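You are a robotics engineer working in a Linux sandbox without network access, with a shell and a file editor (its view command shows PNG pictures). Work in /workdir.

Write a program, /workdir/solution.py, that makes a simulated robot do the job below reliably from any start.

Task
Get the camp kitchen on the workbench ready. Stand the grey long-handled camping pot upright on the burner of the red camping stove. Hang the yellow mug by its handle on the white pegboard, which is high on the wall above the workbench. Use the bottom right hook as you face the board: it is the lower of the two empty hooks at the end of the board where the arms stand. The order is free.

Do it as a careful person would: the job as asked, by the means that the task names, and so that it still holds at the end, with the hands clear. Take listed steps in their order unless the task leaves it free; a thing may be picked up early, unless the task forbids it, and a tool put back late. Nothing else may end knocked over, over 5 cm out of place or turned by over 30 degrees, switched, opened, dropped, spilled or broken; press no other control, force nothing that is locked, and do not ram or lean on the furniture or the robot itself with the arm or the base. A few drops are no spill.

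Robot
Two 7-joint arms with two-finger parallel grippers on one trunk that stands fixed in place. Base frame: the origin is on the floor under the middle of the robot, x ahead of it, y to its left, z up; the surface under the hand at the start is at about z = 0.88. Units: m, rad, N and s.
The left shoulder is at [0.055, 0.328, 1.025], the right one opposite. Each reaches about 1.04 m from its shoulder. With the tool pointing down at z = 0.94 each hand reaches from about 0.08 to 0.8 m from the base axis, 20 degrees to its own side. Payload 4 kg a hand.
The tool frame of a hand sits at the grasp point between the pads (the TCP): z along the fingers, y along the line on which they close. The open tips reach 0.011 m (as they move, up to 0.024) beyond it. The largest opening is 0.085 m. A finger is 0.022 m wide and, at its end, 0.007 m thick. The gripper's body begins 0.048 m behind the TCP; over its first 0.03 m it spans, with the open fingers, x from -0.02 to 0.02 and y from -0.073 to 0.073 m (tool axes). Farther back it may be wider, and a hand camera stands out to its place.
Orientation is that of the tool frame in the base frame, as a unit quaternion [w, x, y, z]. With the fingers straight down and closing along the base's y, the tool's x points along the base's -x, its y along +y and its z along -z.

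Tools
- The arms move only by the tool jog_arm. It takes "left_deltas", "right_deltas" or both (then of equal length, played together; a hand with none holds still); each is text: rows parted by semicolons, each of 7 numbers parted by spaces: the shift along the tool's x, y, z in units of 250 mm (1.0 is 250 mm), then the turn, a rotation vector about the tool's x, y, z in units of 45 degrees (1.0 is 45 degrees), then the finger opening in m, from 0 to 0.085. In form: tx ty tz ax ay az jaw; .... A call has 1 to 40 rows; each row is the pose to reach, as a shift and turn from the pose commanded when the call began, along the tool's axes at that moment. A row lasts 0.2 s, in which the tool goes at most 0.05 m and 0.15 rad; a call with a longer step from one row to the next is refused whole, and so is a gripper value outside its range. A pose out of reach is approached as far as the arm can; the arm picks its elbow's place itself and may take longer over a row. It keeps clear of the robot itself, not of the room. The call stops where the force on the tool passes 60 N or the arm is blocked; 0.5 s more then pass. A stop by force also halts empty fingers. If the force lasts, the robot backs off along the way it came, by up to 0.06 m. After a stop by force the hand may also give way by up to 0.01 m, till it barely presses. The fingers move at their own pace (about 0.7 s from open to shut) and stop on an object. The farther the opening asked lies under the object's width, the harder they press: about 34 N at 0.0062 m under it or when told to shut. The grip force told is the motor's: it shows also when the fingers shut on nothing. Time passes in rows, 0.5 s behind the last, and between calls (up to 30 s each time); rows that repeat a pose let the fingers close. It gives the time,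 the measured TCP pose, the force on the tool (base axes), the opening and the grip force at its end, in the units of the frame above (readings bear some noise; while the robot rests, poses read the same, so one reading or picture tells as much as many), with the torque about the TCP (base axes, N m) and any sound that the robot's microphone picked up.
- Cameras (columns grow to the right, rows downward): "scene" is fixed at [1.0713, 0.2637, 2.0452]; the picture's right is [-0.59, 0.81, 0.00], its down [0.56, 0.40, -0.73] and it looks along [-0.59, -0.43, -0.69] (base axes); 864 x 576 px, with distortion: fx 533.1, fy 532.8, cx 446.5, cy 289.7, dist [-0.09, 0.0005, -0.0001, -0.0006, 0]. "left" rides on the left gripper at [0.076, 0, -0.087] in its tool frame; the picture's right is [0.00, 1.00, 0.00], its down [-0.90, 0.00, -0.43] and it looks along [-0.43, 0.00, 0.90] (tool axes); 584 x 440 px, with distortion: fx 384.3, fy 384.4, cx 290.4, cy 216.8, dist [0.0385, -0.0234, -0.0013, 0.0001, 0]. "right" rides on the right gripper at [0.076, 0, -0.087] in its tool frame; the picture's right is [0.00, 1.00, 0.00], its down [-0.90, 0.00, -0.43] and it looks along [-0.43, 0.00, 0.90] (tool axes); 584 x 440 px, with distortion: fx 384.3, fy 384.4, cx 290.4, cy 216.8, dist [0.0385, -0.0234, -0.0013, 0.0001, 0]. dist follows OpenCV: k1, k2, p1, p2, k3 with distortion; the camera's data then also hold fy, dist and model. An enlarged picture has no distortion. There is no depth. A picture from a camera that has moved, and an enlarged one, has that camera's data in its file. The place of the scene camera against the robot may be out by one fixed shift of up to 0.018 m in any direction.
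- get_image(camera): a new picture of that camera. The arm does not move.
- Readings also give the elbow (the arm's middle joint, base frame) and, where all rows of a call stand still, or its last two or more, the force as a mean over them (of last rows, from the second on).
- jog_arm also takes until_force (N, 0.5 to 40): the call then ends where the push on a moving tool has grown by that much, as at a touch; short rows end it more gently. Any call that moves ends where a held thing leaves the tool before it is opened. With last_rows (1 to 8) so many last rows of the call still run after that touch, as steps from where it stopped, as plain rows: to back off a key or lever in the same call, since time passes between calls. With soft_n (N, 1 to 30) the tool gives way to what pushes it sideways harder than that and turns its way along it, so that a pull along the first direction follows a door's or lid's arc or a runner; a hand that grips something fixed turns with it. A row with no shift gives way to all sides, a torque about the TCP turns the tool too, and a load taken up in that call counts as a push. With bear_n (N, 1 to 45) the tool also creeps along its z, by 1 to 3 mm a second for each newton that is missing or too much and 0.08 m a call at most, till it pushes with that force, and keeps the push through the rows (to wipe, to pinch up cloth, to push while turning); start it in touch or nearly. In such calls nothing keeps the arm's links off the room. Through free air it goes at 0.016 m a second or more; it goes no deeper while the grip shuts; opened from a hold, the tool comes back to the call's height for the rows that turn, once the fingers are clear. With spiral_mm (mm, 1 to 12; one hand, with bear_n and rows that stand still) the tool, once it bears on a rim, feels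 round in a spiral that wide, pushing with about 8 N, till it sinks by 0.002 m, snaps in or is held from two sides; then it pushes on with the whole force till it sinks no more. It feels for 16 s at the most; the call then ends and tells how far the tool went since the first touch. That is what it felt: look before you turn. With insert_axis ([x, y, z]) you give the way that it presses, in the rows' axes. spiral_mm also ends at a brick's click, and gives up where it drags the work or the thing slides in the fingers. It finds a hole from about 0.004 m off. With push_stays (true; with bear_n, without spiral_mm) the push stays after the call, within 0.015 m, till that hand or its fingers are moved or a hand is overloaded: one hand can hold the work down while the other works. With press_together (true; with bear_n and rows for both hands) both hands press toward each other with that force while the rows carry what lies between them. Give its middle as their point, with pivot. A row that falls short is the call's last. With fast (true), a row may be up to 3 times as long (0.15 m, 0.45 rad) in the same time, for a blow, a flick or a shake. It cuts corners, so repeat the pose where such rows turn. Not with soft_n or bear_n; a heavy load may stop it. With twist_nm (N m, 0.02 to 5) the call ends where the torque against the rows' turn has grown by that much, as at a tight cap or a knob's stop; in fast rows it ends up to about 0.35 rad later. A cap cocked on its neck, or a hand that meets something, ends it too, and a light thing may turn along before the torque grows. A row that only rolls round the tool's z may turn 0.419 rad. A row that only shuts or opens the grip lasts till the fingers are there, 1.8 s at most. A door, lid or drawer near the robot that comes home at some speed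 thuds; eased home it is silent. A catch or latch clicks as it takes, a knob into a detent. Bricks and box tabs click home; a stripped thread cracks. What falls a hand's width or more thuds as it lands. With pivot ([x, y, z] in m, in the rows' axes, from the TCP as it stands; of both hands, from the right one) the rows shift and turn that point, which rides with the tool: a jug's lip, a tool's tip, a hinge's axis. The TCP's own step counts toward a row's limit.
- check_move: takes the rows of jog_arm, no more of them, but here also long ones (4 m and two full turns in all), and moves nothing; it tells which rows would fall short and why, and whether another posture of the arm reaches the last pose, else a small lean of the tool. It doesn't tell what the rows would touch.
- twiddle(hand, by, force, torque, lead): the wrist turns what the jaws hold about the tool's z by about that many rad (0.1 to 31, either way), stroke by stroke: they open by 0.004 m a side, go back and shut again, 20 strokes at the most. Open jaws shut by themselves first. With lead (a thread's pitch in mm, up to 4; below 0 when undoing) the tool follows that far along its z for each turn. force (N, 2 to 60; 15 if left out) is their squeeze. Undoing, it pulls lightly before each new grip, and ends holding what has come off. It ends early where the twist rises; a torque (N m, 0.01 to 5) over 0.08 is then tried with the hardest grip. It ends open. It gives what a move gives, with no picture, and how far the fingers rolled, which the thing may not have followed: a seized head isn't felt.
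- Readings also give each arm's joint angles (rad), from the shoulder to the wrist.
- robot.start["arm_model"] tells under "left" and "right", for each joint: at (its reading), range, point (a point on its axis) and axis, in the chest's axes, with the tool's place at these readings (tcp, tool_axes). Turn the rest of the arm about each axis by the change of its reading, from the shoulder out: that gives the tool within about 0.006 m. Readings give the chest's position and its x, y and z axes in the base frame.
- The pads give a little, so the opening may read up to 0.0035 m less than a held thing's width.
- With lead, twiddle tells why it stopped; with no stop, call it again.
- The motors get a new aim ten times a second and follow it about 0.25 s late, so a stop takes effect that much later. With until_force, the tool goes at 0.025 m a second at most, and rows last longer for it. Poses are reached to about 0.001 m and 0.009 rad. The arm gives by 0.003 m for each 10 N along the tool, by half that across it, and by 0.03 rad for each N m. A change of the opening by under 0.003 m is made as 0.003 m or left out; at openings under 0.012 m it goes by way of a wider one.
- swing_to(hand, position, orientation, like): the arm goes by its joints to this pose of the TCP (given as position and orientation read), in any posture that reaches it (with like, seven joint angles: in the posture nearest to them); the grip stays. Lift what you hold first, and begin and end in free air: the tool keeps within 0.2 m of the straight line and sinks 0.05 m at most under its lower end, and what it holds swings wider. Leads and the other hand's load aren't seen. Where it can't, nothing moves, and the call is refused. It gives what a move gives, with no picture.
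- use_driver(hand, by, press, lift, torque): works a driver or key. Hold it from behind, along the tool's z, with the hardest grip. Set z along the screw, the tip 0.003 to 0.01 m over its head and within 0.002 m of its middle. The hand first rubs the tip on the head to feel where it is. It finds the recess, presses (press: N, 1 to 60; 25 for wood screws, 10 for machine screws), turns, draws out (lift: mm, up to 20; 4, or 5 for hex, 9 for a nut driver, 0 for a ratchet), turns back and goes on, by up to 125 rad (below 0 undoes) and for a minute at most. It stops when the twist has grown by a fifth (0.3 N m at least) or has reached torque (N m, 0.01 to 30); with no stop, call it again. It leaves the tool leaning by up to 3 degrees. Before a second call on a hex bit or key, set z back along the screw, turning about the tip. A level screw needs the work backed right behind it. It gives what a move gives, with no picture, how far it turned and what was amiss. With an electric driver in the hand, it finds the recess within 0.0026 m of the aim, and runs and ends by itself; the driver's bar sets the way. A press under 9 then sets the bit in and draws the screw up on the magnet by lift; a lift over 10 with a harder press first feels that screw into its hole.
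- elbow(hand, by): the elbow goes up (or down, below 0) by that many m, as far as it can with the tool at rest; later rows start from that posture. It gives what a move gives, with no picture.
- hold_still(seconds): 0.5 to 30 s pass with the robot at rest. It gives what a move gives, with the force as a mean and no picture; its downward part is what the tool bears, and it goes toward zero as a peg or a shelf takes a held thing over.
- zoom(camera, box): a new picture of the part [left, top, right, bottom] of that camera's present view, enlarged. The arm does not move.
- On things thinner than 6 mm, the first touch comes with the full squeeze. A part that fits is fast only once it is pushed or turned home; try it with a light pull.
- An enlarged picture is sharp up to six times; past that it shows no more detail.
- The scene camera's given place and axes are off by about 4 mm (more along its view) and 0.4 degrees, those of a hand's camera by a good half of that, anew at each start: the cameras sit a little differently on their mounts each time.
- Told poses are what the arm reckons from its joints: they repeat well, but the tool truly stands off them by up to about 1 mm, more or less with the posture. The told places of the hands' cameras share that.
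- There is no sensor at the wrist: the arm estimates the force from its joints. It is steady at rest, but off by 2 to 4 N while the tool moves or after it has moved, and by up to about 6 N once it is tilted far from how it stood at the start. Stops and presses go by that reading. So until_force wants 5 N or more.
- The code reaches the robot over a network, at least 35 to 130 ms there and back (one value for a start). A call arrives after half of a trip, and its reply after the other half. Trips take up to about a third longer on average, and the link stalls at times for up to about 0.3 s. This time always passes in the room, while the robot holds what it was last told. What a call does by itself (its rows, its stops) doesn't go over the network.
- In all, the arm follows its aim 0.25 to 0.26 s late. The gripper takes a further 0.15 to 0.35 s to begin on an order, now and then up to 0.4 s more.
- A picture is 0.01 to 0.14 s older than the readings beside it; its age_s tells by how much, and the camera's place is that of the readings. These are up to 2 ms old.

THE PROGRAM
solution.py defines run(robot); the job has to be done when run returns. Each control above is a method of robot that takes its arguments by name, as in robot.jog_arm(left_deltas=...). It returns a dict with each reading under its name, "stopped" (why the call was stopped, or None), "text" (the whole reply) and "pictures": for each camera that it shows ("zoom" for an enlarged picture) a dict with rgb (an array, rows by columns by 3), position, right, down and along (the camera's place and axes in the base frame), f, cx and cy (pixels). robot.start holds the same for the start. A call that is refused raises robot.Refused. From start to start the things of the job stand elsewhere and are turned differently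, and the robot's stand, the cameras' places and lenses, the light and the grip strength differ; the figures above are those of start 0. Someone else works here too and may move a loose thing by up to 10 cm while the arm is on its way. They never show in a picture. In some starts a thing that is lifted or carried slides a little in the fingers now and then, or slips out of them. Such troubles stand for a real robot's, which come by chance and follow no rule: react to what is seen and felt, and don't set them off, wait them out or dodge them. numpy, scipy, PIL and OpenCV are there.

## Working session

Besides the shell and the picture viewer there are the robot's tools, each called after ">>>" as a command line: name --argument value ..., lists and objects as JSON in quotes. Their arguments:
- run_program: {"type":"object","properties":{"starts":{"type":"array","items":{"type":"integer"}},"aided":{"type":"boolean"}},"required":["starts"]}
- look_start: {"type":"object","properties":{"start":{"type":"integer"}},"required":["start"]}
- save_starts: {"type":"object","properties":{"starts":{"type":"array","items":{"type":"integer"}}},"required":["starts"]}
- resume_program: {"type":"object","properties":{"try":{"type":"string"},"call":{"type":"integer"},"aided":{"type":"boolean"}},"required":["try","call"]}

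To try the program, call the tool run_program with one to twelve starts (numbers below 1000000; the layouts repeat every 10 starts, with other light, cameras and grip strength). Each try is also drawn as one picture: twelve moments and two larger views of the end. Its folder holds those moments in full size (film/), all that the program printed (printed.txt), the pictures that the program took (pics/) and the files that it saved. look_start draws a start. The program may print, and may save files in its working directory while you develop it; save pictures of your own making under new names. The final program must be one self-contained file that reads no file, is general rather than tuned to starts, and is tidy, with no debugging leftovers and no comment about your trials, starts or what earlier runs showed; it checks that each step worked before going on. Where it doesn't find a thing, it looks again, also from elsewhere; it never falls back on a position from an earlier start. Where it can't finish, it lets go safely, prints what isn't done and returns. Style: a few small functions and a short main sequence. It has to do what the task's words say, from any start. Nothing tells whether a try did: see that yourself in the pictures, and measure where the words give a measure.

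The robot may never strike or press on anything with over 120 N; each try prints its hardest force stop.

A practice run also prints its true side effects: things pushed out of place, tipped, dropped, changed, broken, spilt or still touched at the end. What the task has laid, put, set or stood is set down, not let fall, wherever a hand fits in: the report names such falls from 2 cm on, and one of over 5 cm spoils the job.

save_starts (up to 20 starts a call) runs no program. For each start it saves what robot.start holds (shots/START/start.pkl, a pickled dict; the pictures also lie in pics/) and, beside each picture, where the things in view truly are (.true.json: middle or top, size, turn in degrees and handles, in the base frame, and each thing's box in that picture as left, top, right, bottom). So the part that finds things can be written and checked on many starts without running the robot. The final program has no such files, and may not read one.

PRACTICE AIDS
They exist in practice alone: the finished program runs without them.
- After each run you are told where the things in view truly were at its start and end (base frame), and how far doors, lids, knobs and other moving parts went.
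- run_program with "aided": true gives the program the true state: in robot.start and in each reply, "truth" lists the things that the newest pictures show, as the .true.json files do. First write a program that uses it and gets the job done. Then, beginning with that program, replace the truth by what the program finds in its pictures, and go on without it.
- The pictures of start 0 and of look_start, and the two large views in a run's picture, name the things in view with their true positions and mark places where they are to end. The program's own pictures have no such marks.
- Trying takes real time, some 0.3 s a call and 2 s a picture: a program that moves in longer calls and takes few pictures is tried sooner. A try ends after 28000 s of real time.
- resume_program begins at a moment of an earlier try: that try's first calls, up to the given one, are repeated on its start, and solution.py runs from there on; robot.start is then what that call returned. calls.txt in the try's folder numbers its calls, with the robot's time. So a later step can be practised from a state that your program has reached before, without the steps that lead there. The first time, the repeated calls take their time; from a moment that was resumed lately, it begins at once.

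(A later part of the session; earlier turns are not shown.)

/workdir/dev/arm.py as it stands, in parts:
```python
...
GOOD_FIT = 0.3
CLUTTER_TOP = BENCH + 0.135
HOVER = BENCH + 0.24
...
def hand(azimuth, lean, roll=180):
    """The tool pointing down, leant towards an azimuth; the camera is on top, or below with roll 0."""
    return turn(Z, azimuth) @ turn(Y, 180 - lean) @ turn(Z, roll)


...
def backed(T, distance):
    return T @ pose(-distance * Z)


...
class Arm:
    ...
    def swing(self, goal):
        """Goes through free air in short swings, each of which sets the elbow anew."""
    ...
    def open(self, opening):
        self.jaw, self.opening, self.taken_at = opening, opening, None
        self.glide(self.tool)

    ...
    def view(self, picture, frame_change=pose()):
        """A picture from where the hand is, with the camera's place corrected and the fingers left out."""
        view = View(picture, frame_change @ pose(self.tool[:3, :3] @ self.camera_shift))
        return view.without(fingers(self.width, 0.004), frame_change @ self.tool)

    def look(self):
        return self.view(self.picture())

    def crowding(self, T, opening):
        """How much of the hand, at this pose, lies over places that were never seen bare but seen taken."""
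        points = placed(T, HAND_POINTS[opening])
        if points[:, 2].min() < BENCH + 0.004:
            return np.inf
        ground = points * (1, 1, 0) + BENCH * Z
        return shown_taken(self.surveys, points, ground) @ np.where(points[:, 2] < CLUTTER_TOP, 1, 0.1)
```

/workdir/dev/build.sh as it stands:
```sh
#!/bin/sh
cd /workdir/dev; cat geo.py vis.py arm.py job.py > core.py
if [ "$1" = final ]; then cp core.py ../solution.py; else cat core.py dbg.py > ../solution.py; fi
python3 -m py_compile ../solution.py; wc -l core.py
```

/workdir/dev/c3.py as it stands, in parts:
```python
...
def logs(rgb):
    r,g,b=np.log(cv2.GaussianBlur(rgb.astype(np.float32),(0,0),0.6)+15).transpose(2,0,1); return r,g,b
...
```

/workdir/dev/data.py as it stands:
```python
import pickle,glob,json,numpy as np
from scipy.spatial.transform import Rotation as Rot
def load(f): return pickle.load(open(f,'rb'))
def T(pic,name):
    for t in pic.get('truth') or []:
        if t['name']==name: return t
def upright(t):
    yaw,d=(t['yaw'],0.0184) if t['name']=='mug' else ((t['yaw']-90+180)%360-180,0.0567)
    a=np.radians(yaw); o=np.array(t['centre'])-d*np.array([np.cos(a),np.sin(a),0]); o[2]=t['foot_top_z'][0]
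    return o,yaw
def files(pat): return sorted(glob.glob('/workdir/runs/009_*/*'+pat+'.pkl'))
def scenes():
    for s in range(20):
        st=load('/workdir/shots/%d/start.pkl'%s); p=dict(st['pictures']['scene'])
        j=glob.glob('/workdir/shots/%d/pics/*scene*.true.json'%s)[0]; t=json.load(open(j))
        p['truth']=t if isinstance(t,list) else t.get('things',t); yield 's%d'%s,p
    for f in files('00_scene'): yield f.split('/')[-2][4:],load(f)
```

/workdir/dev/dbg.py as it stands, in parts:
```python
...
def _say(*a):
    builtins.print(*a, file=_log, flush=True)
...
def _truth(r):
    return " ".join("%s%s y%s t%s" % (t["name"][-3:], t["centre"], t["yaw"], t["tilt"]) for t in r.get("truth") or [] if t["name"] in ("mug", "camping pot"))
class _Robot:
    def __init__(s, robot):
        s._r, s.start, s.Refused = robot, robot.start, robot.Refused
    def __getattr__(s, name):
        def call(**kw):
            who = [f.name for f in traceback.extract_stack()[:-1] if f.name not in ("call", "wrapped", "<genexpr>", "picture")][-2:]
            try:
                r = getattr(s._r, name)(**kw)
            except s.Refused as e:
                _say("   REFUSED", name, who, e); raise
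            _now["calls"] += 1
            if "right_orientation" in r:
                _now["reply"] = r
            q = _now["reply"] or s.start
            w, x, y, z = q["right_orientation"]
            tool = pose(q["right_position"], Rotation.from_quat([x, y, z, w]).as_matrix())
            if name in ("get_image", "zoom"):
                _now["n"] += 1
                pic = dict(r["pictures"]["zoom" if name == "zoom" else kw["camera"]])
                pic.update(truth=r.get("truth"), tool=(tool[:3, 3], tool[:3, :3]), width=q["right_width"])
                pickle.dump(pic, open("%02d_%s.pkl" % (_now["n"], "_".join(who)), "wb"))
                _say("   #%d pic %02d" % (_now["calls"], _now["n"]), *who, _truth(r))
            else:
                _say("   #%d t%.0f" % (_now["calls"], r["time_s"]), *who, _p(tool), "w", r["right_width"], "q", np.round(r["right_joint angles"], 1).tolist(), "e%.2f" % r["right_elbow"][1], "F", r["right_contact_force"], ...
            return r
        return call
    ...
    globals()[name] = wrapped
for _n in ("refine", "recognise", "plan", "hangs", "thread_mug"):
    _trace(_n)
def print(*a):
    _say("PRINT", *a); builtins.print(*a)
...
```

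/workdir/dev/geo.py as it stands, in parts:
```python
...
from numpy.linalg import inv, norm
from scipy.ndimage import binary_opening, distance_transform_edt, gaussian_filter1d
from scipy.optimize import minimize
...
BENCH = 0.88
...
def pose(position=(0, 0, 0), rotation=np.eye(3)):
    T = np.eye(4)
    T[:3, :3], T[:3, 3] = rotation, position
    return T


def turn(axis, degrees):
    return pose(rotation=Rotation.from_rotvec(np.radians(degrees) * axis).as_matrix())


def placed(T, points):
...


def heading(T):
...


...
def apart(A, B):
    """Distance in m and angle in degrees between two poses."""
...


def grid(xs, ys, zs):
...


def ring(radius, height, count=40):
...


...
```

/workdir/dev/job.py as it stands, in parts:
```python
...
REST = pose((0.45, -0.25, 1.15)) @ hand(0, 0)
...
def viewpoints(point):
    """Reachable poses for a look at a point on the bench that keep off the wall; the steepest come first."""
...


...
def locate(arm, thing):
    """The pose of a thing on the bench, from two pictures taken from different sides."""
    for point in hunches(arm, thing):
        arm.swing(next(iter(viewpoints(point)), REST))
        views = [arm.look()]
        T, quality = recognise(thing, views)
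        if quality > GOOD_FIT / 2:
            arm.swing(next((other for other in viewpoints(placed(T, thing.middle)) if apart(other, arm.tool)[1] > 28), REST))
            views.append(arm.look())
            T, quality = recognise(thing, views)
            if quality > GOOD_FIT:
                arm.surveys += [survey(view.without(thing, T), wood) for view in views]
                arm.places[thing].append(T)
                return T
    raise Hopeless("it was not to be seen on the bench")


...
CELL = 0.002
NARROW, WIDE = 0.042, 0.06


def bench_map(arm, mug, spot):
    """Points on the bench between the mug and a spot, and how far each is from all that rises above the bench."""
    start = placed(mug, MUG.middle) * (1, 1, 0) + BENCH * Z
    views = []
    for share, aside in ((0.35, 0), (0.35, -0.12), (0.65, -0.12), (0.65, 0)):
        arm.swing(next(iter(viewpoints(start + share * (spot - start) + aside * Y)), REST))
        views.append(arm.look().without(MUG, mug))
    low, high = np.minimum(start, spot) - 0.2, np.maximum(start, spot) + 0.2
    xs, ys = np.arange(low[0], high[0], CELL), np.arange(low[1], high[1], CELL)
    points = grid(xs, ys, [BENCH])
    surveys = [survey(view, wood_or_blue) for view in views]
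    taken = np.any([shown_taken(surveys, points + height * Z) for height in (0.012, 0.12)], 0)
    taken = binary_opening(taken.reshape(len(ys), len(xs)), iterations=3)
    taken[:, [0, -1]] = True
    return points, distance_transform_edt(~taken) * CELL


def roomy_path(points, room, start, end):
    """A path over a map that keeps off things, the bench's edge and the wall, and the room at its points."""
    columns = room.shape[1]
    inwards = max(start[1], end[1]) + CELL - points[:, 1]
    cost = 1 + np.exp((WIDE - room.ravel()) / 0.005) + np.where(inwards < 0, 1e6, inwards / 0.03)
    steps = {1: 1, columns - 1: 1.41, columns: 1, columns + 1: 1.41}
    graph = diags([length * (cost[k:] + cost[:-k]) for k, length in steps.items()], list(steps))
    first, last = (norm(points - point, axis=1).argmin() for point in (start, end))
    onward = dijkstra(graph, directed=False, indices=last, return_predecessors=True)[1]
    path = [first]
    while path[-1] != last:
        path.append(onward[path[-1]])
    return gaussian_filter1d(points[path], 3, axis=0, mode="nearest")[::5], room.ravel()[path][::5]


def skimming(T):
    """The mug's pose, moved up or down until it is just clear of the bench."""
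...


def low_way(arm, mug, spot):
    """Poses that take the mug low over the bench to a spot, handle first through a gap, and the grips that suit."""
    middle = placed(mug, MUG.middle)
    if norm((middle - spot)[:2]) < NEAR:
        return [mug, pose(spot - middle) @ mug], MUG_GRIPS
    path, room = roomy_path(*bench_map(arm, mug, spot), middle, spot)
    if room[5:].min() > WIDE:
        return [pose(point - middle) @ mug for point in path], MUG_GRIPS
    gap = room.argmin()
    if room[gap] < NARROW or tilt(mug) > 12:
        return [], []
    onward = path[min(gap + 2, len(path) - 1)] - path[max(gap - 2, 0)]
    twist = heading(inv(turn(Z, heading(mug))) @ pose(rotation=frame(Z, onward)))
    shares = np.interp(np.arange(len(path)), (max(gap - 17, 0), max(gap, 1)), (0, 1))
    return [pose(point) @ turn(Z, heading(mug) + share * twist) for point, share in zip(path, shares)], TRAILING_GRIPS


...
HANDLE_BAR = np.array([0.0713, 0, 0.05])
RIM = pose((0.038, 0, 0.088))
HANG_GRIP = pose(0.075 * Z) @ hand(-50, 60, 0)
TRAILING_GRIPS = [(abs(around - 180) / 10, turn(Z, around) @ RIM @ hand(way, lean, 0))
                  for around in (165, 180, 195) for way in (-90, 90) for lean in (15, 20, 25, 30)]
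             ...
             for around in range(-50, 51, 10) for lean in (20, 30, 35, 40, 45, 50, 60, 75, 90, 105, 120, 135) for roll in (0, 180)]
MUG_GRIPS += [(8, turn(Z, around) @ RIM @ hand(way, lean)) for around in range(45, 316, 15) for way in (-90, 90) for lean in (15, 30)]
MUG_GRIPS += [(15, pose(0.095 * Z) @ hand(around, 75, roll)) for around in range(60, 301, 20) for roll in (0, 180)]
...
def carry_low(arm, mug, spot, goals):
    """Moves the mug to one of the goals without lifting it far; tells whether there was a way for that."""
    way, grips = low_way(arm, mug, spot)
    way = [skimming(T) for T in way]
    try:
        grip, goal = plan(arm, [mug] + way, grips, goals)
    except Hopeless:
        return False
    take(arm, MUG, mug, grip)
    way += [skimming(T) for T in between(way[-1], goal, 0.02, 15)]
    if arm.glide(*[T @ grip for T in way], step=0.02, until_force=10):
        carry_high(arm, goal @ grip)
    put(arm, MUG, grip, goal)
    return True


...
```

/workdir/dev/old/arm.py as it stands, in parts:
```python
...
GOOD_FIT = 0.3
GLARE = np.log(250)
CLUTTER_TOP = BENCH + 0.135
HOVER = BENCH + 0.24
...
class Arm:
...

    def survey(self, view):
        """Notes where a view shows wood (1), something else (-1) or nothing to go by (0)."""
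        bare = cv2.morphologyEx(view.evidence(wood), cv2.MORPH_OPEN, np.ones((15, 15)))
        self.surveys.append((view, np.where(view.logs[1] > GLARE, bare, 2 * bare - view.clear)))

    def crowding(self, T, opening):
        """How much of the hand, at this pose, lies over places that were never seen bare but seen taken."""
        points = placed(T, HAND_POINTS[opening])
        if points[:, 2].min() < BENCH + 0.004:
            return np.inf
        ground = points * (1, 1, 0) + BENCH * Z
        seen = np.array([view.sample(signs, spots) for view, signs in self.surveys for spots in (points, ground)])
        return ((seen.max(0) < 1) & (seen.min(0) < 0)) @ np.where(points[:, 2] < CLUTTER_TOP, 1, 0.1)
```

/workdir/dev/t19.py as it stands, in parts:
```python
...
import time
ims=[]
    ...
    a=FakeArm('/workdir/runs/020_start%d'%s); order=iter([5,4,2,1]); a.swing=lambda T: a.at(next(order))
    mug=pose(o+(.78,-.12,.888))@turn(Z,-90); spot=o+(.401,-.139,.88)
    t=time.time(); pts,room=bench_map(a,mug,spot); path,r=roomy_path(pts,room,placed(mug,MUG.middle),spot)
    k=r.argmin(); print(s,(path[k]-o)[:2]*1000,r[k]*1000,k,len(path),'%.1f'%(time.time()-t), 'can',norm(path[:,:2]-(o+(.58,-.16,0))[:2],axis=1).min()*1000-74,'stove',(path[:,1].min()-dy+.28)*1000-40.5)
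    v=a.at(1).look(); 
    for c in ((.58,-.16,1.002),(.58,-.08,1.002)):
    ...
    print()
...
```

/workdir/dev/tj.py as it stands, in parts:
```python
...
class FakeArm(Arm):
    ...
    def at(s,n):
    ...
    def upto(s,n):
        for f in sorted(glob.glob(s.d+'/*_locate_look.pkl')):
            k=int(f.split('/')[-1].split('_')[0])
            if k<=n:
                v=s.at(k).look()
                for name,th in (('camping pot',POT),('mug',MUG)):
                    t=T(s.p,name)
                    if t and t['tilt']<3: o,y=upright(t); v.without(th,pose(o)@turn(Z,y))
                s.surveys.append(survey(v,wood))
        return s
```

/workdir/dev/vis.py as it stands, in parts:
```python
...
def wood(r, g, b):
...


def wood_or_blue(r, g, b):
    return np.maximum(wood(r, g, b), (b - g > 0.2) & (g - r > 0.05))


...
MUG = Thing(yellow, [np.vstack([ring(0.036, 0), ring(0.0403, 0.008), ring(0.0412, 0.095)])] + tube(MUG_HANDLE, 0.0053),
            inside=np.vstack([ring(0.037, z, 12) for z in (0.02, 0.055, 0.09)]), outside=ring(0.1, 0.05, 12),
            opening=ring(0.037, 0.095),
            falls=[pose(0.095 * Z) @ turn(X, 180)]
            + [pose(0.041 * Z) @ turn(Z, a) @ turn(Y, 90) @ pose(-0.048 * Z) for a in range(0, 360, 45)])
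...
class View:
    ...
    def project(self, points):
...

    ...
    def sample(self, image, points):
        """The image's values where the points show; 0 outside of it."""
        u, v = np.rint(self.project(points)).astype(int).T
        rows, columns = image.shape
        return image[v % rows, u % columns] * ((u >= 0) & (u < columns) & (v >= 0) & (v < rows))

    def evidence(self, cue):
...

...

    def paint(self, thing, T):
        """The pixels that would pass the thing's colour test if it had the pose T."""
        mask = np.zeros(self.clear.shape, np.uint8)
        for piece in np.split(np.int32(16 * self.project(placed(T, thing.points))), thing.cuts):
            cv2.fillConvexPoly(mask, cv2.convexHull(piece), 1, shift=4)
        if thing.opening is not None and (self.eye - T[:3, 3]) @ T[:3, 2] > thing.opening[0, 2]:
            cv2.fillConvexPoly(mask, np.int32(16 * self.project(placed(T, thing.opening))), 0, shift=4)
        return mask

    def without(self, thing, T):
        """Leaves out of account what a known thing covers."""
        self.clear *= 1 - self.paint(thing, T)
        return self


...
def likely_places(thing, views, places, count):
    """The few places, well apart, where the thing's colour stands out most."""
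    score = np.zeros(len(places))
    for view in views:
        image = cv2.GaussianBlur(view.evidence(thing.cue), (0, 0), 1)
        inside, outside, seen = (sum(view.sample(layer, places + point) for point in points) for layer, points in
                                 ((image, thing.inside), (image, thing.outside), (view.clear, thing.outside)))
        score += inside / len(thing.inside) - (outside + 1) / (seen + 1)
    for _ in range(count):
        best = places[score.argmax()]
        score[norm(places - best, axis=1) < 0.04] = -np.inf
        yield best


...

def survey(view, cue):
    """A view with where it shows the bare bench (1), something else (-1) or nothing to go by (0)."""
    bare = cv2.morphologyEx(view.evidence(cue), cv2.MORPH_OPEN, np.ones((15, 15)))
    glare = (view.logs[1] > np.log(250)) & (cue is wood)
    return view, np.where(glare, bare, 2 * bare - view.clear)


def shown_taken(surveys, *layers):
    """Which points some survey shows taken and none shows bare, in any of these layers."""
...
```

View /tmp/b.png

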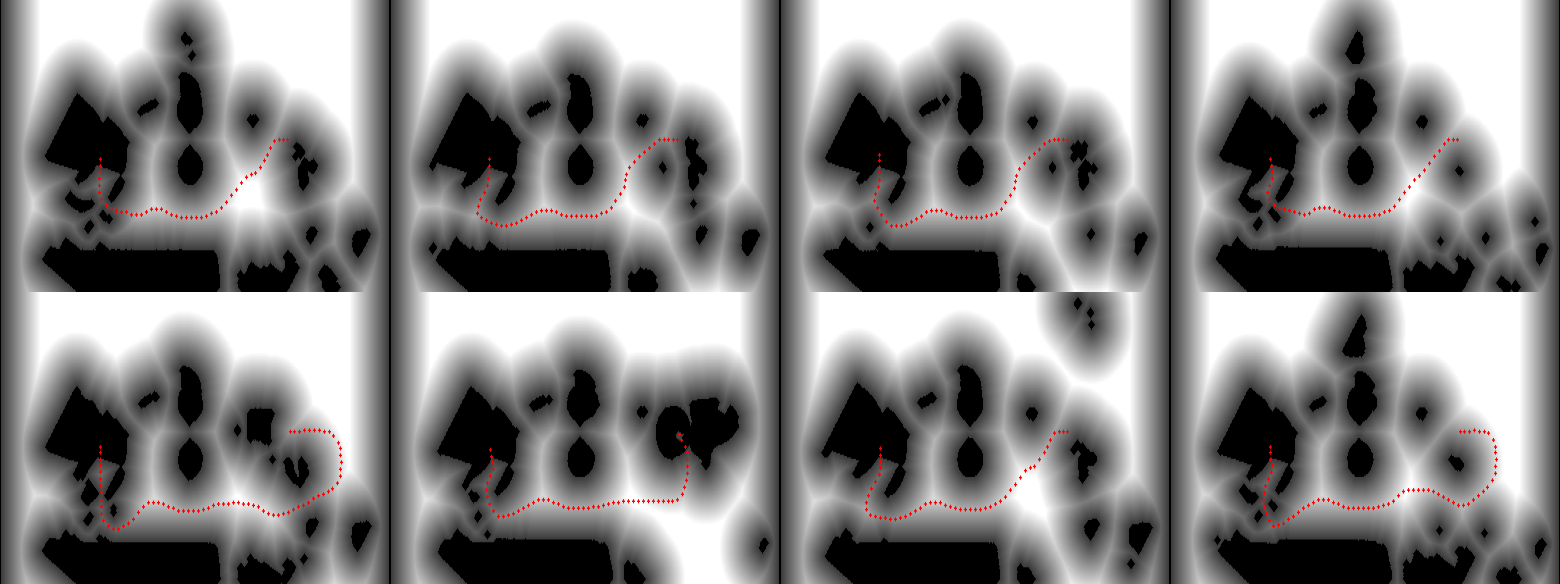

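```bash
cd /workdir/dev; cat > t20.py <<'EOF'
exec(open('/workdir/dev/tj.py').read())
for s in range(20,28):
    dx,dy={2:(0,-.05),3:(.05,0),5:(.05,-.1),7:(.05,-.05)}.get(s%10,(0,0)); o=np.array([dx,dy,0])
    a=FakeArm('/workdir/runs/020_start%d'%s); V=[a.at(k).look() for k in (1,2,4,5)]
    out='%d'%s
    for name,P in (('lid',np.vstack([ring(r,0,8)+c for r in (.01,.02) for c in ((.58,-.16,1.002),(.58,-.08,1.002))])),('wood',grid(np.arange(.63,.68,.01),np.arange(-.26,-.1,.02),[.88])),('gap',grid(np.arange(.52,.64,.01),[-.25,-.265],[.88])),('blue',grid([.71,.72,.73],[-.14,-.17,-.2],[.888]))):
        vals=[]
        for v in V:
            ok=v.sample(v.clear,P+o)>0
            vals.append('%5.2f/%d'%(np.median(v.sample(v.logs[0]-v.logs[2],P+o)[ok]),10*ok.mean()*.99) if ok.any() else '  -    ')
        out+=' | '+name+' '+''.join(vals)
    print(out)
print([a.at(k).look().eye-o for k in range(1,6)])
EOF
python3 t20.py
```

```text
20 | lid  0.00/9 0.02/4 0.00/4 0.13/9 | wood  0.62/9 0.57/9 0.58/8 0.63/9 | gap  0.66/9 0.60/9 0.65/9 0.71/8 | blue -0.47/8-0.41/9-0.36/9-0.47/9
21 | lid -0.02/9-0.01/4 0.00/4 0.10/9 | wood  0.60/9 0.53/9 0.55/8 0.59/9 | gap  0.64/9 0.56/9 0.61/9 0.67/8 | blue -0.47/8-0.40/9-0.35/8-0.46/9
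22 | lid  0.00/9-0.02/3-0.02/4 0.05/9 | wood  0.60/9 0.56/9 0.57/8 0.60/9 | gap  0.63/9 0.59/9 0.62/9 0.64/7 | blue -0.53/7-0.50/9-0.45/9-0.54/9
23 | lid  0.07/9 0.00/4 0.00/4 0.11/9 | wood  0.65/9 0.59/9 0.62/8 0.65/9 | gap  0.69/9 0.63/9 0.67/9 0.71/7 | blue -0.47/9-0.40/9-0.39/8-0.48/9
24 | lid  0.17/9 0.01/4 0.11/4 0.20/9 | wood  0.75/9 0.70/9 0.72/8 0.75/9 | gap  0.80/9 0.74/9 0.78/9 0.81/8 | blue -0.37/8-0.32/9-0.27/9-0.37/9
25 | lid -0.01/9 0.00/4 0.00/4-0.00/9 | wood  0.54/9 0.48/9 0.49/8 0.54/9 | gap  0.55/9 0.48/9 0.52/9 0.57/7 | blue -0.60/9-0.53/9-0.50/8-0.60/9
26 | lid  0.00/9 0.00/4 0.00/4 0.07/9 | wood  0.62/9 0.57/9 0.58/8 0.61/9 | gap  0.65/9 0.61/9 0.63/9 0.66/8 | blue -0.49/8-0.44/9-0.41/9-0.49/9
27 | lid  0.01/9-0.00/4-0.00/4 0.06/9 | wood  0.61/9 0.57/9 0.59/8 0.61/9 | gap  0.66/9 0.60/9 0.64/9 0.66/7 | blue -0.54/9-0.48/9-0.47/8-0.55/9
[array([ 0.52, -0.14,  1.23]), array([ 0.52, -0.26,  1.23]), array([ 0.55, -0.24,  1.23]), array([ 0.59, -0.22,  1.24]), array([ 0.59, -0.1 ,  1.23])]
```

```bash
cd /workdir/dev; python3 - <<'EOF'
s=open('vis.py').read()
s=s.replace('''def wood_or_blue(r, g, b):
    return np.maximum(wood(r, g, b), (b - g > 0.2) & (g - r > 0.05))
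''','''def coloured(r, g, b):
    cast = np.median(np.append((r - b)[wood(r, g, b) > 0], 0.6)) - 0.6
    return np.float32(abs(r - b - cast) > 0.28)
''')
s=s.replace('''    def paint(self, thing, T):''','''    def paint(self, thing, T, hollow=True):''').replace("if thing.opening is not None and","if hollow and thing.opening is not None and").replace("1 - self.paint(thing, T)","1 - self.paint(thing, T, hollow=False)")
a=s.index("def survey(")
s=s[:a].rstrip()+"\n"
open('vis.py','w').write(s)

s=open('arm.py').read()
s=s.replace('''    def crowding''','''    def survey(self, view):
        """Notes where a view shows wood (1), something else (-1) or nothing to go by (0)."""
        bare = cv2.morphologyEx(view.evidence(wood), cv2.MORPH_OPEN, np.ones((15, 15)))
        self.surveys.append((view, np.where(view.logs[1] > GLARE, bare, 2 * bare - view.clear)))

    def crowding''').replace('''        return shown_taken(self.surveys, points, ground) @ np.where(points[:, 2] < CLUTTER_TOP, 1, 0.1)
''','''        seen = np.array([view.sample(signs, spots) for view, signs in self.surveys for spots in (points, ground)])
        return ((seen.max(0) < 1) & (seen.min(0) < 0)) @ np.where(points[:, 2] < CLUTTER_TOP, 1, 0.1)
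''').replace("CLUTTER_TOP = ","GLARE = np.log(250)\nCLUTTER_TOP = ")
open('arm.py','w').write(s)

s=open('job.py').read()
s=s.replace('''                arm.surveys += [survey(view.without(thing, T), wood) for view in views]
''','''                for view in views:
                    arm.survey(view.without(thing, T))
''')
a=s.index("def bench_map"); b=s.index("def roomy_path")
s=s[:a]+'''def lacking(views, cue, points):
    """Where on a map two views or more show something, and none shows what passes a colour test."""
    passing = np.max([view.sample(view.evidence(cue), points) for view in views], 0)
    showing = np.sum([view.sample(view.clear, points) for view in views], 0)
    return binary_opening((passing < 0.5) & (showing > 1), iterations=3)


def bench_map(arm, mug, spot):
    """Points on the bench between the mug and a spot, and how far each is from the red stove and the cans."""
    start = placed(mug, MUG.middle) * (1, 1, 0) + BENCH * Z
    views = []
    for share, aside in ((0.35, 0), (0.35, -0.12), (0.65, -0.12), (0.65, 0)):
        arm.swing(next(iter(viewpoints(start + share * (spot - start) + aside * Y)), REST))
        views.append(arm.look().without(MUG, mug))
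    low, high = np.minimum(start, spot) - 0.2, np.maximum(start, spot) + 0.2
    points = np.dstack(np.meshgrid(np.arange(low[0], high[0], CELL), np.arange(low[1], high[1], CELL), BENCH))
    stove, lids = lacking(views, not_red, points + 0.03 * Z), lacking(views, coloured, points + CAN_HEIGHT * Z)
    stove[:, [0, -1]] = True
    room = np.minimum(distance_transform_edt(~stove), distance_transform_edt(~lids) - CAN_SHOULDER / CELL)
    return points.reshape(-1, 3), room * CELL


'''+s[b:]
s=s.replace("NARROW, WIDE = 0.042, 0.06","CAN_HEIGHT, CAN_SHOULDER = 0.122, 0.005\nNARROW, WIDE = 0.038, 0.055")
open('job.py','w').write(s)
s=open('vis.py').read()
s=s.replace("u, v = np.rint(self.project(points)).astype(int).T","u, v = np.moveaxis(np.rint(self.project(points)).astype(int), -1, 0)")
open('vis.py','w').write(s)
s=open('tj.py').read()
s=s.replace("s.surveys.append(survey(v,wood))","s.survey(v)")
open('tj.py','w').write(s)
s=open('t19.py').read()
s=s.replace("spot=o+(.401,-.139,.88)","spot=o+(.5,-.19,.88)")
a=s.index("    v=a.at(1)"); b=s.index("    im=cv2")
s=s[:a]+s[b:]
open('t19.py','w').write(s)
EOF
sh build.sh; python3 t19.py
```

```text
912 core.py
20 [ 584. -236.] 47.03844732503076 21 30 0.2 can 2.1047815154249605 stove 3.500409412217472
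21 [ 584.   -237.87] 46.0 21 31 0.3 can 3.9704745761987823 stove 1.5669934234581575
22 [ 596.   -237.38] 46.0 20 31 0.4 can 4.1024076534711185 stove 1.5000892226857232
23 [ 594.   -237.76] 48.041648597857254 20 31 0.2 can 3.393507205487367 stove 1.516471316537853
24 [ 584. -236.] 45.15974481593781 21 31 0.2 can 2.1047815154249605 stove 3.500000000000149
25 [ 582. -236.] 45.15974481593781 21 31 0.2 can 2.0259019644658167 stove 3.500409412217472
26 [ 584. -236.] 45.0 21 31 0.2 can 2.1047815154249605 stove 3.500000000000149
27 [ 594. -238.] 49.14794548272354 20 31 0.2 can 4.094651850394143 stove 1.5014376274291408
```

View /tmp/b.png

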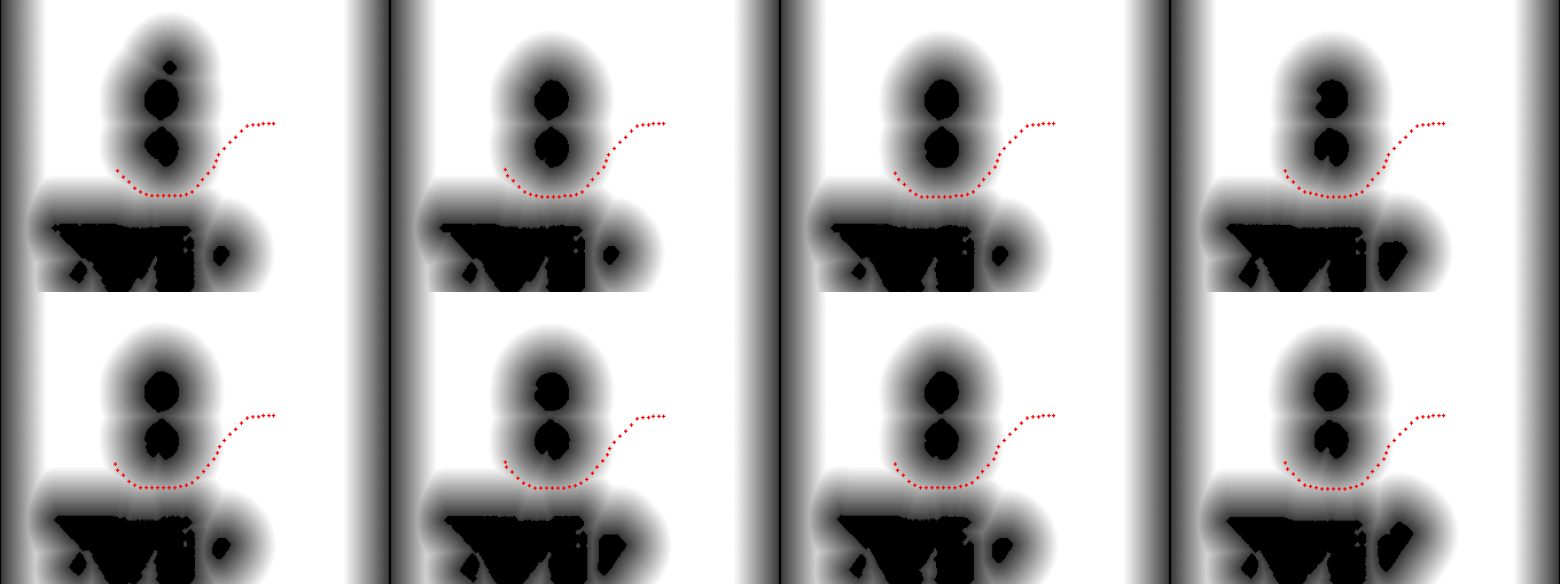

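```bash
cd /workdir/dev; python3 - <<'EOF'
s=open('job.py').read()
s=s.replace("binary_opening((passing < 0.5) & (showing > 1), iterations=3)","binary_opening(binary_closing((passing < 0.5) & (showing > 1), iterations=4), iterations=3)")
s=s.replace('''    gap = room.argmin()
    if room[gap] < NARROW or''','''    gap = round(np.average(np.arange(len(path)), weights=np.exp(-room / 0.002)))
    if room.min() < NARROW or''')
open('job.py','w').write(s)
s=open('geo.py').read()
s=s.replace("import binary_opening","import binary_closing, binary_opening")
open('geo.py','w').write(s)
s=open('dbg.py').read()
s=s.replace('''for _n in ("refine",''','''_low_way = low_way
def low_way(*a):
    way, grips = _low_way(*a)
    _say("low_way", len(way), len(grips), " ".join("%.0f,%.0f,%.0f" % (T[0, 3] * 1000, T[1, 3] * 1000, heading(T)) for T in way[::3]))
    return way, grips
for _n in ("refine",''').replace('''if t["name"] in ("mug", "camping pot"))''','''if t["name"] in ("mug", "camping pot")) + _cans(r)''').replace('''class _Robot:''','''_first = {}
def _cans(r):
    out = ""
    for t in r.get("truth") or []:
        if "can" in t["name"] and "tilt" in t and "crusher" not in t["name"] or t["name"] == "butane table stove":
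            key = min(_first, key=lambda k: norm(np.subtract(k, t["centre"])), default=None)
            if key is None or norm(np.subtract(key, t["centre"])) > 0.035:
                _first[tuple(t["centre"])] = 1
            elif norm(np.subtract(key, t["centre"])) > 0.0015:
                out += " MOVED %s %s" % (t["name"][-6:], np.round(np.subtract(t["centre"], key), 3).tolist())
    return out
class _Robot:''')
open('dbg.py','w').write(s)
EOF
sh build.sh; python3 t19.py | cut -c1-100
```

```text
912 core.py
20 [ 584. -238.] 47.15361924162119 21 31 0.4 can 4.098110246550121 stove 1.5043922769859392
21 [ 574.   -235.97] 44.18144406874905 22 31 0.4 can 2.1051012623972696 stove 3.500089222685695
22 [ 586. -236.] 45.0 21 31 0.2 can 2.1047815154248752 stove 3.500000000000149
23 [ 584.   -237.93] 47.15361924162119 21 31 0.2 can 4.037027066526889 stove 1.5008188244347949
24 [ 584. -236.] 45.0 21 31 0.2 can 2.1047815154249605 stove 3.500409412217472
25 [ 582. -236.] 45.0 21 31 0.2 can 2.0258127726589095 stove 3.500498634902989
26 [ 584. -236.] 45.0 21 31 0.2 can 2.1047815154249605 stove 3.500409412217472
27 [ 584. -240.] 48.041648597857254 21 31 0.2 can 6.095550781390841 stove -0.4956077230141247
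```

>>> run_program --starts '[20,23]' --aided true

```text
start 20: the program ran to its end; ended at 346 s after 138 calls; force stops 0; side effects: none; picture: runs/021_start20/film.png
truly, at the start (base frame, m): camping pot middle [0.424, -0.12, 0.923], turned 110.0 degrees; butane table stove trivet top [0.515, -0.41, 0.983], turned 180.0 degrees; mug middle [0.78, -0.139, 0.936], turned -90.0 degrees; bottom right pegboard hook top [0.632, -0.571, 1.553], turned 180.0 degrees; butane table stove knob middle [0.355, -0.271, 0.918], turned to 0.0 degrees (shut 0.0, open 180.0); butane canister middle [0.353, -0.41, 0.922], turned 180.0 degrees; butane table stove canister lock middle [0.333, -0.472, 0.936], slid to 0.0 (shut 0.0, open 0.016); butane table stove middle [0.47, -0.41, 0.931], turned 180.0 degrees; chalk drawer middle [0.384, -0.562, 1.278], slid to 0.0 (shut 0.0, open 0.105); felt pads drawer middle [0.281, -0.562, 1.278], slid to 0.0 (shut 0.0, open 0.105); eyelets drawer middle [0.384, -0.562, 1.346], slid to 0.0 (shut 0.0, open 0.105); rivets drawer middle [0.281, -0.562, 1.346], slid to 0.0 (shut 0.0, open 0.105); empty seltzer can middle [0.58, -0.16, 0.941], turned -20.0 degrees; shims drawer middle [0.178, -0.562, 1.278], slid to 0.0 (shut 0.0, open 0.105); fuses drawer middle [0.384, -0.562, 1.414], slid to 0.0 (shut 0.0, open 0.105); cotters drawer middle [0.178, -0.562, 1.346], slid to 0.0 (shut 0.0, open 0.105)
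truly, at the end (base frame, m): camping pot middle [0.473, -0.36, 1.026], turned -142.0 degrees; butane table stove trivet top [0.515, -0.41, 0.983], turned 180.0 degrees; mug middle [0.637, -0.562, 1.509], turned 0.0 degrees; bottom right pegboard hook top [0.632, -0.571, 1.553], turned 180.0 degrees; chalk drawer middle [0.384, -0.562, 1.278], slid to 0.0 (shut 0.0, open 0.105); can crusher lever middle [0.731, -0.329, 1.231], turned to 88.0 degrees (shut 0.0, open 88.0); eyelets drawer middle [0.384, -0.562, 1.346], slid to 0.0 (shut 0.0, open 0.105); fuses drawer middle [0.384, -0.562, 1.414], slid to 0.0 (shut 0.0, open 0.105); felt pads drawer middle [0.281, -0.562, 1.278], slid to 0.0 (shut 0.0, open 0.105); rivets drawer middle [0.281, -0.562, 1.346], slid to 0.0 (shut 0.0, open 0.105); screws drawer middle [0.384, -0.562, 1.482], slid to 0.0 (shut 0.0, open 0.105); can crusher ram middle [0.75, -0.25, 1.108], slid to 0.115 (shut 0.0, open 0.115); wire nuts drawer middle [0.281, -0.562, 1.414], slid to 0.0 (shut 0.0, open 0.105); butane table stove middle [0.47, -0.41, 0.931], turned 180.0 degrees; braces drawer middle [0.384, -0.562, 1.55], slid to 0.0 (shut 0.0, open 0.105); anchors drawer middle [0.281, -0.562, 1.482], slid to 0.0 (shut 0.0, open 0.105)
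truly, parts that move: butane table stove knob turns from 0 (shut) to 180 (open) degrees: 0 at the start, 0 to 0 on the way, 0 at the end; butane table stove canister lock slides from 0 (shut) to 16 (open) mm: 0 at the start, 0 to 0 on the way, 0 at the end; chalk drawer slides from 0 (shut) to 105 (open) mm: 0 at the start, 0 to 0 on the way, 0 at the end; felt pads drawer slides from 0 (shut) to 105 (open) mm: 0 at the start, 0 to 0 on the way, 0 at the end; eyelets drawer slides from 0 (shut) to 105 (open) mm: 0 at the start, 0 to 0 on the way, 0 at the end; rivets drawer slides from 0 (shut) to 105 (open) mm: 0 at the start, 0 to 0 on the way, 0 at the end; shims drawer slides from 0 (shut) to 105 (open) mm: 0 at the start, 0 to 0 on the way, 0 at the end; fuses drawer slides from 0 (shut) to 105 (open) mm: 0 at the start, 0 to 0 on the way, 0 at the end
Setback, hanging the mug: it is not where it was

start 23: the program ran to its end; ended at 378 s after 156 calls; force stops 0; side effects: none; picture: runs/021_start23/film.png
truly, at the start (base frame, m): camping pot middle [0.474, -0.12, 0.923], turned 110.0 degrees; butane table stove trivet top [0.565, -0.41, 0.983], turned 180.0 degrees; mug middle [0.83, -0.139, 0.936], turned -90.0 degrees; bottom right pegboard hook top [0.682, -0.571, 1.553], turned 180.0 degrees; butane table stove knob middle [0.405, -0.271, 0.918], turned to 0.0 degrees (shut 0.0, open 180.0); butane canister middle [0.403, -0.41, 0.922], turned 180.0 degrees; butane table stove canister lock middle [0.383, -0.472, 0.936], slid to 0.0 (shut 0.0, open 0.016); felt pads drawer middle [0.331, -0.562, 1.278], slid to 0.0 (shut 0.0, open 0.105); chalk drawer middle [0.434, -0.562, 1.278], slid to 0.0 (shut 0.0, open 0.105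); butane table stove middle [0.52, -0.41, 0.931], turned 180.0 degrees; shims drawer middle [0.228, -0.562, 1.278], slid to 0.0 (shut 0.0, open 0.105); rivets drawer middle [0.331, -0.562, 1.346], slid to 0.0 (shut 0.0, open 0.105); eyelets drawer middle [0.434, -0.562, 1.346], slid to 0.0 (shut 0.0, open 0.105); cotters drawer middle [0.228, -0.562, 1.346], slid to 0.0 (shut 0.0, open 0.105); empty seltzer can middle [0.63, -0.16, 0.941], turned -20.0 degrees; wire nuts drawer middle [0.331, -0.562, 1.414], slid to 0.0 (shut 0.0, open 0.105)
truly, at the end (base frame, m): camping pot middle [0.523, -0.363, 1.026], turned -144.0 degrees; butane table stove trivet top [0.565, -0.41, 0.983], turned 180.0 degrees; mug middle [0.686, -0.564, 1.509], turned -174.0 degrees; bottom right pegboard hook top [0.682, -0.571, 1.553], turned 180.0 degrees; can crusher lever middle [0.781, -0.329, 1.231], turned to 88.0 degrees (shut 0.0, open 88.0); chalk drawer middle [0.434, -0.562, 1.278], slid to 0.0 (shut 0.0, open 0.105); eyelets drawer middle [0.434, -0.562, 1.346], slid to 0.0 (shut 0.0, open 0.105); fuses drawer middle [0.434, -0.562, 1.414], slid to 0.0 (shut 0.0, open 0.105); felt pads drawer middle [0.331, -0.562, 1.278], slid to 0.0 (shut 0.0, open 0.105); rivets drawer middle [0.331, -0.562, 1.346], slid to 0.0 (shut 0.0, open 0.105); can crusher ram middle [0.8, -0.25, 1.108], slid to 0.115 (shut 0.0, open 0.115); screws drawer middle [0.434, -0.562, 1.482], slid to 0.0 (shut 0.0, open 0.105); wire nuts drawer middle [0.331, -0.562, 1.414], slid to 0.0 (shut 0.0, open 0.105); butane table stove middle [0.52, -0.41, 0.931], turned 180.0 degrees; braces drawer middle [0.434, -0.562, 1.55], slid to 0.0 (shut 0.0, open 0.105); anchors drawer middle [0.331, -0.562, 1.482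], slid to 0.0 (shut 0.0, open 0.105)
truly, parts that move: butane table stove knob turns from 0 (shut) to 180 (open) degrees: 0 at the start, 0 to 0 on the way, 0 at the end; butane table stove canister lock slides from 0 (shut) to 16 (open) mm: 0 at the start, 0 to 0 on the way, 0 at the end; felt pads drawer slides from 0 (shut) to 105 (open) mm: 0 at the start, 0 to 0 on the way, 0 at the end; chalk drawer slides from 0 (shut) to 105 (open) mm: 0 at the start, 0 to 0 on the way, 0 at the end; shims drawer slides from 0 (shut) to 105 (open) mm: 0 at the start, 0 to 0 on the way, 0 at the end; rivets drawer slides from 0 (shut) to 105 (open) mm: 0 at the start, 0 to 0 on the way, 0 at the end; eyelets drawer slides from 0 (shut) to 105 (open) mm: 0 at the start, 0 to 0 on the way, 0 at the end; cotters drawer slides from 0 (shut) to 105 (open) mm: 0 at the start, 0 to 0 on the way, 0 at the end
Setback, hanging the mug: the arm did not get there
```

```bash
cd /workdir/runs; cat > ../dev/mg.sh <<'EOF'
#!/bin/sh
# mg.sh run [pattern]: the mug part of a log, short
for d in /workdir/runs/$1*; do echo "== $(basename $d)"; awk '/low_way/{f=1} f' $d/log.txt | grep -v "locate swing\|bench_map\|open glide\|let_go\|locate look\|REFUSED\|hunches" | grep "${2:-.}" | sed 's/ F \[[^]]*\]//; s/ q \[[^]]*\]//; s/, /,/g; s/ w 0\./ w/; s/stopped in row//; s/(right hand)//; s/the force on the tool changed by as much as.*/touch/; s/the held thing left.*/left/; s/PRINT Setback,[a-z ]*: /  !! /; s/pot\[[0-9.,-]*,1.026\] y[0-9.-]* t0 //; s/^ *#/#/; s/\(0\.[0-9][0-9][0-9]\)[0-9]/\1/g; s/0\.\([0-9]\)/.\1/g' | cut -c1-${W:-200} | head -${3:-70}; done
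EOF
sh ../dev/mg.sh 021_start20 . 62
```

```text
== 021_start20
low_way 40 24 777,-119,-89 750,-119,-89 720,-128,-99 690,-157,-115 674,-187,-130 646,-217,-146 616,-234,-162 586,-237,-177 556,-236,-177 526,-226,-177 496,-197,-177 466,-167,-177 436,-141,-177 406,-13
plan in carry_low -> (-.038 .000 .088 y-90 t160) (.429 -.139 .880 y15 t0)
#63 t159 take swing (.719 -.098 1.1197 y-179 t160) w0405 e-.16 mug[.78,-.139,.936] y-9.0 t0 
#64 t163 take glide (.758 -.081 1.0324 y-179 t160) w0405 e-.14 mug[.756,-.158,.936] y-91.0 t0 
#65 pic 26 take look mug[.756,-.158,.936] y-91.0 t0
refine in take -> (.779 -.114 .887 y-89 t0) .01
  !! it is not where it was
recognise in locate -> (.757 -.138 .888 y-89 t0) .46
recognise in locate -> (.757 -.139 .887 y-92 t0) .47
low_way 37 24 755,-139,-92 728,-138,-102 698,-163,-118 670,-193,-133 640,-223,-149 610,-235,-164 580,-237,180 550,-234,180 520,-221,180 490,-191,180 460,-161,180 430,-138,180 402,-139,180
plan in carry_low -> (-.038 .000 .088 y-90 t165) (.429 -.139 .880 y15 t0)
#83 t218 take swing (.695 -.118 1.1200 y178 t165) w0405 e-.15 mug[.756,-.158,.936] y-91.0 t0 
#84 t223 take glide (.742 -.101 1.0325 y178 t165) w0405 e-.14 mug[.756,-.158,.936] y-91.0 t0 
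#85 pic 33 take look mug[.756,-.158,.936] y-91.0 t0
refine in take -> (.756 -.138 .887 y-92 t0) .36
#86 t225 take glide (.749 -.099 1.0101 y178 t165) w0405 e-.13 mug[.756,-.158,.936] y-91.0 t0 
#87 pic 34 take look mug[.756,-.158,.936] y-91.0 t0
refine in take -> (.756 -.138 .887 y-92 t0) .34
#88 t227 take glide (.758 -.100 .974 y178 t165) w0405 e-.13 mug[.756,-.158,.936] y-91.0 t0 
#89 pic 35 take look mug[.756,-.158,.936] y-91.0 t0
refine in take -> (.756 -.137 .887 y-92 t0) .30
#90 t228 shut glide (.758 -.100 .976 y178 t165) w0071 e-.13 mug[.76,-.157,.936] y-88.0 t0 
#91 t230 take glide (.758 -.101 .990 y178 t165) w0071 e-.14 mug[.76,-.157,.949] y-88.0 t1 
#92 t248 carry_low glide (.440 -.146 1.0047 y75 t165) w0068 e-.01 mug[.386,-.136,.964] y168.0 t1 
#93 t255 carry_low glide (.393 -.149 1.0024 y-75 t165) w0068 e-.04 mug[.446,-.132,.962] y18.0 t0 
#94 t256 set_down glide (.393 -.149 1.0026 y-75 t165) w0068 e-.04 mug[.446,-.132,.962] y18.0 t1 
#95 t259 set_down glide (.392 -.149 .968 y-75 t165) w0068 e-.03 mug[.445,-.132,.928] y18.0 t1 STOP  14 : touch
recognise in locate -> (.426 -.137 .879 y20 t0) .63
recognise in locate -> (.426 -.137 .879 y20 t0) .66
#105 t286 swing glide (.381 -.111 1.1202 y150 t120) w0853 e-.22 mug[.444,-.132,.928] y18.0 t0 
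#106 t293 take glide (.382 -.111 .983 y149 t120) w0853 e-.11 mug[.444,-.132,.928] y18.0 t0 
#107 pic 38 take look mug[.444,-.132,.928] y18.0 t0
refine in take -> (.428 -.137 .879 y20 t0) .49
#108 t294 take glide (.400 -.121 .971 y150 t120) w0853 e-.10 mug[.444,-.132,.928] y18.0 t0 
#109 pic 39 take look mug[.444,-.132,.928] y18.0 t0
refine in take -> (.428 -.137 .879 y20 t0) .43
#110 t296 take glide (.427 -.136 .954 y149 t120) w0853 e-.08 mug[.444,-.132,.928] y18.0 t0 
#111 pic 40 take look mug[.444,-.132,.928] y18.0 t0
refine in take -> (.428 -.137 .879 y20 t0) .37
#112 t298 shut glide (.426 -.135 .954 y149 t120) w0796 e-.08 mug[.446,-.13,.928] y19.0 t0 
#113 t300 take glide (.427 -.136 .969 y149 t120) w0796 e-.10 mug[.446,-.131,.942] y19.0 t0 
#114 t301 hang_mug glide (.427 -.136 1.1207 y149 t120) w0796 e-.22 mug[.446,-.131,1.093] y19.0 t0 
#115 t304 hang_mug swing (.488 -.233 1.2602 y58 t95) w0796 e-.10 mug[.521,-.232,1.254] y-7.0 t45 
#116 t307 swing glide (.549 -.330 1.4002 y30 t82) w0796 e-.06 mug[.577,-.341,1.416] y-89.0 t90 
#117 t309 thread_mug swing (.606 -.448 1.5386 y30 t81) w0796 e-.14 mug[.634,-.459,1.555] y-89.0 t89 
#118 pic 41 thread_mug grip_now mug[.634,-.459,1.555] y-89.0 t89
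refine in grip_now -> (.064 .000 .036 y112 t118) .73
#119 t310 thread_mug glide (.607 -.445 1.5378 y28 t81) w0796 e-.14 mug[.634,-.456,1.554] y-91.0 t90 
#120 t312 thread_mug glide (.607 -.476 1.5337 y28 t81) w0796 e-.14 mug[.635,-.488,1.55] y-91.0 t90 
#121 t314 thread_mug glide (.607 -.499 1.5257 y28 t81) w0796 e-.15 mug[.635,-.511,1.542] y-91.0 t90 
#122 t316 thread_mug glide (.607 -.518 1.5064 y28 t81) w0796 e-.15 mug[.635,-.53,1.523] y-91.0 t90 
#123 t318 thread_mug glide (.607 -.563 1.4970 y23 t56) w0796 e-.14 mug[.635,-.565,1.516] y3.0 t89 
#124 t321 thread_mug glide (.607 -.563 1.4924 y23 t56) w0792 e-.14 mug[.636,-.563,1.51] y19.0 t86 STOP  9 : touch
thread_mug in <genexpr> -> True
#126 t324 hang_mug glide (.592 -.543 1.4756 y23 t56) w0853 e-.12 mug[.637,-.562,1.509] y.0 t88 
#127 t325 hang_mug glide (.555 -.489 1.4300 y23 t56) w0853 e-.07 mug[.637,-.562,1.509] y.0 t88 
#128 pic 42 hangs look mug[.637,-.562,1.509] y.0 t88
refine in hangs -> (.682 -.557 1.4883 y1 t87) .62
hangs in hang_mug -> True
#129 t331 hang_mug swing (.539 -.300 1.3798 y28 t73) w0853 e-.07 mug[.637,-.562,1.509] y.0 t88 
recognise in locate -> (.508 -.404 .979 y128 t0) .56
recognise in locate -> (.508 -.404 .980 y128 t0) .57
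```

```bash
cd /workdir/runs; sh ../dev/mg.sh 021_start23 "low_way\|plan\|carry\|PRINT\|swing\|shut\|set_down" 40
```

```text
== 021_start23
low_way 40 24 827,-119,-89 800,-118,-89 770,-127,-95 740,-156,-111 724,-186,-128 696,-216,-144 666,-235,-161 636,-238,-178 606,-236,177 576,-227,177 546,-198,177 516,-168,177 486,-142,177 456,-140,177
plan in carry_low -> (-.038 .000 .088 y-90 t150) (.459 -.140 .880 y-15 t0)
#64 t156 take swing (.779 -.090 1.1200 y-179 t150) w0406 e-.15 mug[.83,-.139,.936] y-9.0 t0 
#71 t166 shut glide (.829 -.081 .975 y-179 t150) w009 e-.13 mug[.836,-.136,.936] y-83.0 t0 
#73 t179 carry_low glide (.671 -.233 1.0038 y90 t151) w0086 e-.10 mug[.618,-.242,.96] y-172.0 t2 STOP  24 : touch
#74 t184 carry_high glide (.497 -.175 1.1186 y-166 t150) w0082 e-.31 mug[.521,-.226,1.074] y-68.0 t5 
#75 t193 swing glide (.447 -.137 1.1140 y-179 t141) w0082 e-.44 mug[.466,-.163,1.051] y-65.0 t27 STOP  37 : the arm was blocked (upper arm on something outside); the 
  !! the arm did not get there
#77 t203 swing glide (.559 -.124 1.1189 y132 t152) w0074 e-.22 mug[.533,-.136,1.054] y-129.0 t34 
#78 t205 swing glide (.613 -.118 1.1218 y-179 t149) w0074 e-.27 mug[.633,-.16,1.068] y-74.0 t16 
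#79 t208 back_off swing (.782 -.099 1.1195 y-179 t150) w0074 e-.15 mug[.795,-.154,1.076] y-83.0 t8 
#80 t210 set_down glide (.829 -.082 1.0113 y-179 t150) w0074 e-.13 mug[.842,-.137,.968] y-83.0 t8 
#81 t213 set_down glide (.829 -.081 .982 y-179 t150) w0074 e-.12 mug[.842,-.137,.94] y-83.0 t8 STOP  13 : touch
#82 t215 set_down glide (.829 -.081 .982 y-179 t150) w0074 e-.12 mug[.842,-.137,.94] y-83.0 t8 STOP  3 : touch
low_way 42 24 841,-114,-70 814,-114,-70 784,-115,-70 754,-138,-89 729,-168,-108 714,-198,-127 684,-227,-146 654,-237,-165 624,-238,-178 594,-234,-178 564,-216,-178 534,-186,-178 504,-156,-178 474,-140
plan in move_mug -> (.000 .000 .075 y50 t150) (.439 -.140 .880 y-30 t0)
#100 t262 take swing (.761 -.128 1.1194 y-20 t150) w085 e-.13 mug[.849,-.132,.936] y-71.0 t0 
#107 t274 shut glide (.843 -.114 .964 y-20 t150) w0792 e-.13 mug[.849,-.132,.936] y-71.0 t0 
#109 t278 carry_high glide (.522 -.141 1.1208 y10 t150) w0796 e-.23 mug[.535,-.154,1.084] y-42.0 t2 
#110 t281 carry_high swing (.439 -.139 1.1193 y20 t150) w0796 e-.14 mug[.454,-.15,1.083] y-31.0 t2 
#111 t283 set_down glide (.439 -.141 .991 y20 t150) w0796 e-.13 mug[.454,-.152,.955] y-31.0 t2 
#112 t286 set_down glide (.440 -.140 .964 y20 t150) w0796 e-.13 mug[.455,-.151,.928] y-31.0 t2 STOP  11 : touch
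#113 t287 set_down glide (.440 -.140 .964 y20 t150) w0796 e-.13 mug[.455,-.151,.928] y-31.0 t2 STOP  2 : touch
#123 t318 take swing (.428 -.090 1.1202 y99 t120) w085 e.01 mug[.453,-.151,.928] y-32.0 t0 
#130 t330 shut glide (.437 -.141 .952 y99 t120) w0796 e.04 mug[.454,-.152,.928] y-31.0 t0 
#133 t336 hang_mug swing (.493 -.235 1.2597 y41 t105) w0796 e-.05 mug[.529,-.244,1.247] y-38.0 t44 
#134 t339 hang_mug swing (.549 -.329 1.3999 y29 t81) w0796 e-.06 mug[.584,-.338,1.416] y-87.0 t89 
#135 t341 thread_mug swing (.657 -.448 1.5387 y30 t81) w0792 e-.15 mug[.69,-.454,1.554] y-84.0 t89 
#147 t363 hang_mug swing (.540 -.300 1.3800 y28 t73) w085 e-.07 mug[.686,-.564,1.509] y-174.0 t92 
```

```bash
cd /workdir/dev; python3 - <<'EOF'
s=open('job.py').read()
s=s.replace("RIM = pose((0.038, 0, 0.088))","WALL = pose((0.038, 0, 0.077))")
s=s.replace("turn(Z, around) @ RIM @ hand(way, lean, 0))","turn(Z, around) @ WALL @ backed(hand(way, lean, 0), 0.013))")
s=s.replace("MUG_GRIPS += [(8, turn(Z, around) @ RIM @ hand(way, lean)) for around","MUG_GRIPS += [(8, turn(Z, around) @ WALL @ backed(hand(way, lean), 0.013))\n              for around")
s=s.replace('''    way = [skimming(T) for T in way]
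    try:''','''    way = [skimming(T) for T in way]
    if grips is TRAILING_GRIPS:
        goals = [(cost, goal) for cost, goal in goals if apart(goal, way[-1])[1] < 68]
    try:''')
open('job.py','w').write(s)
EOF
sh build.sh
```

```text
915 core.py
```

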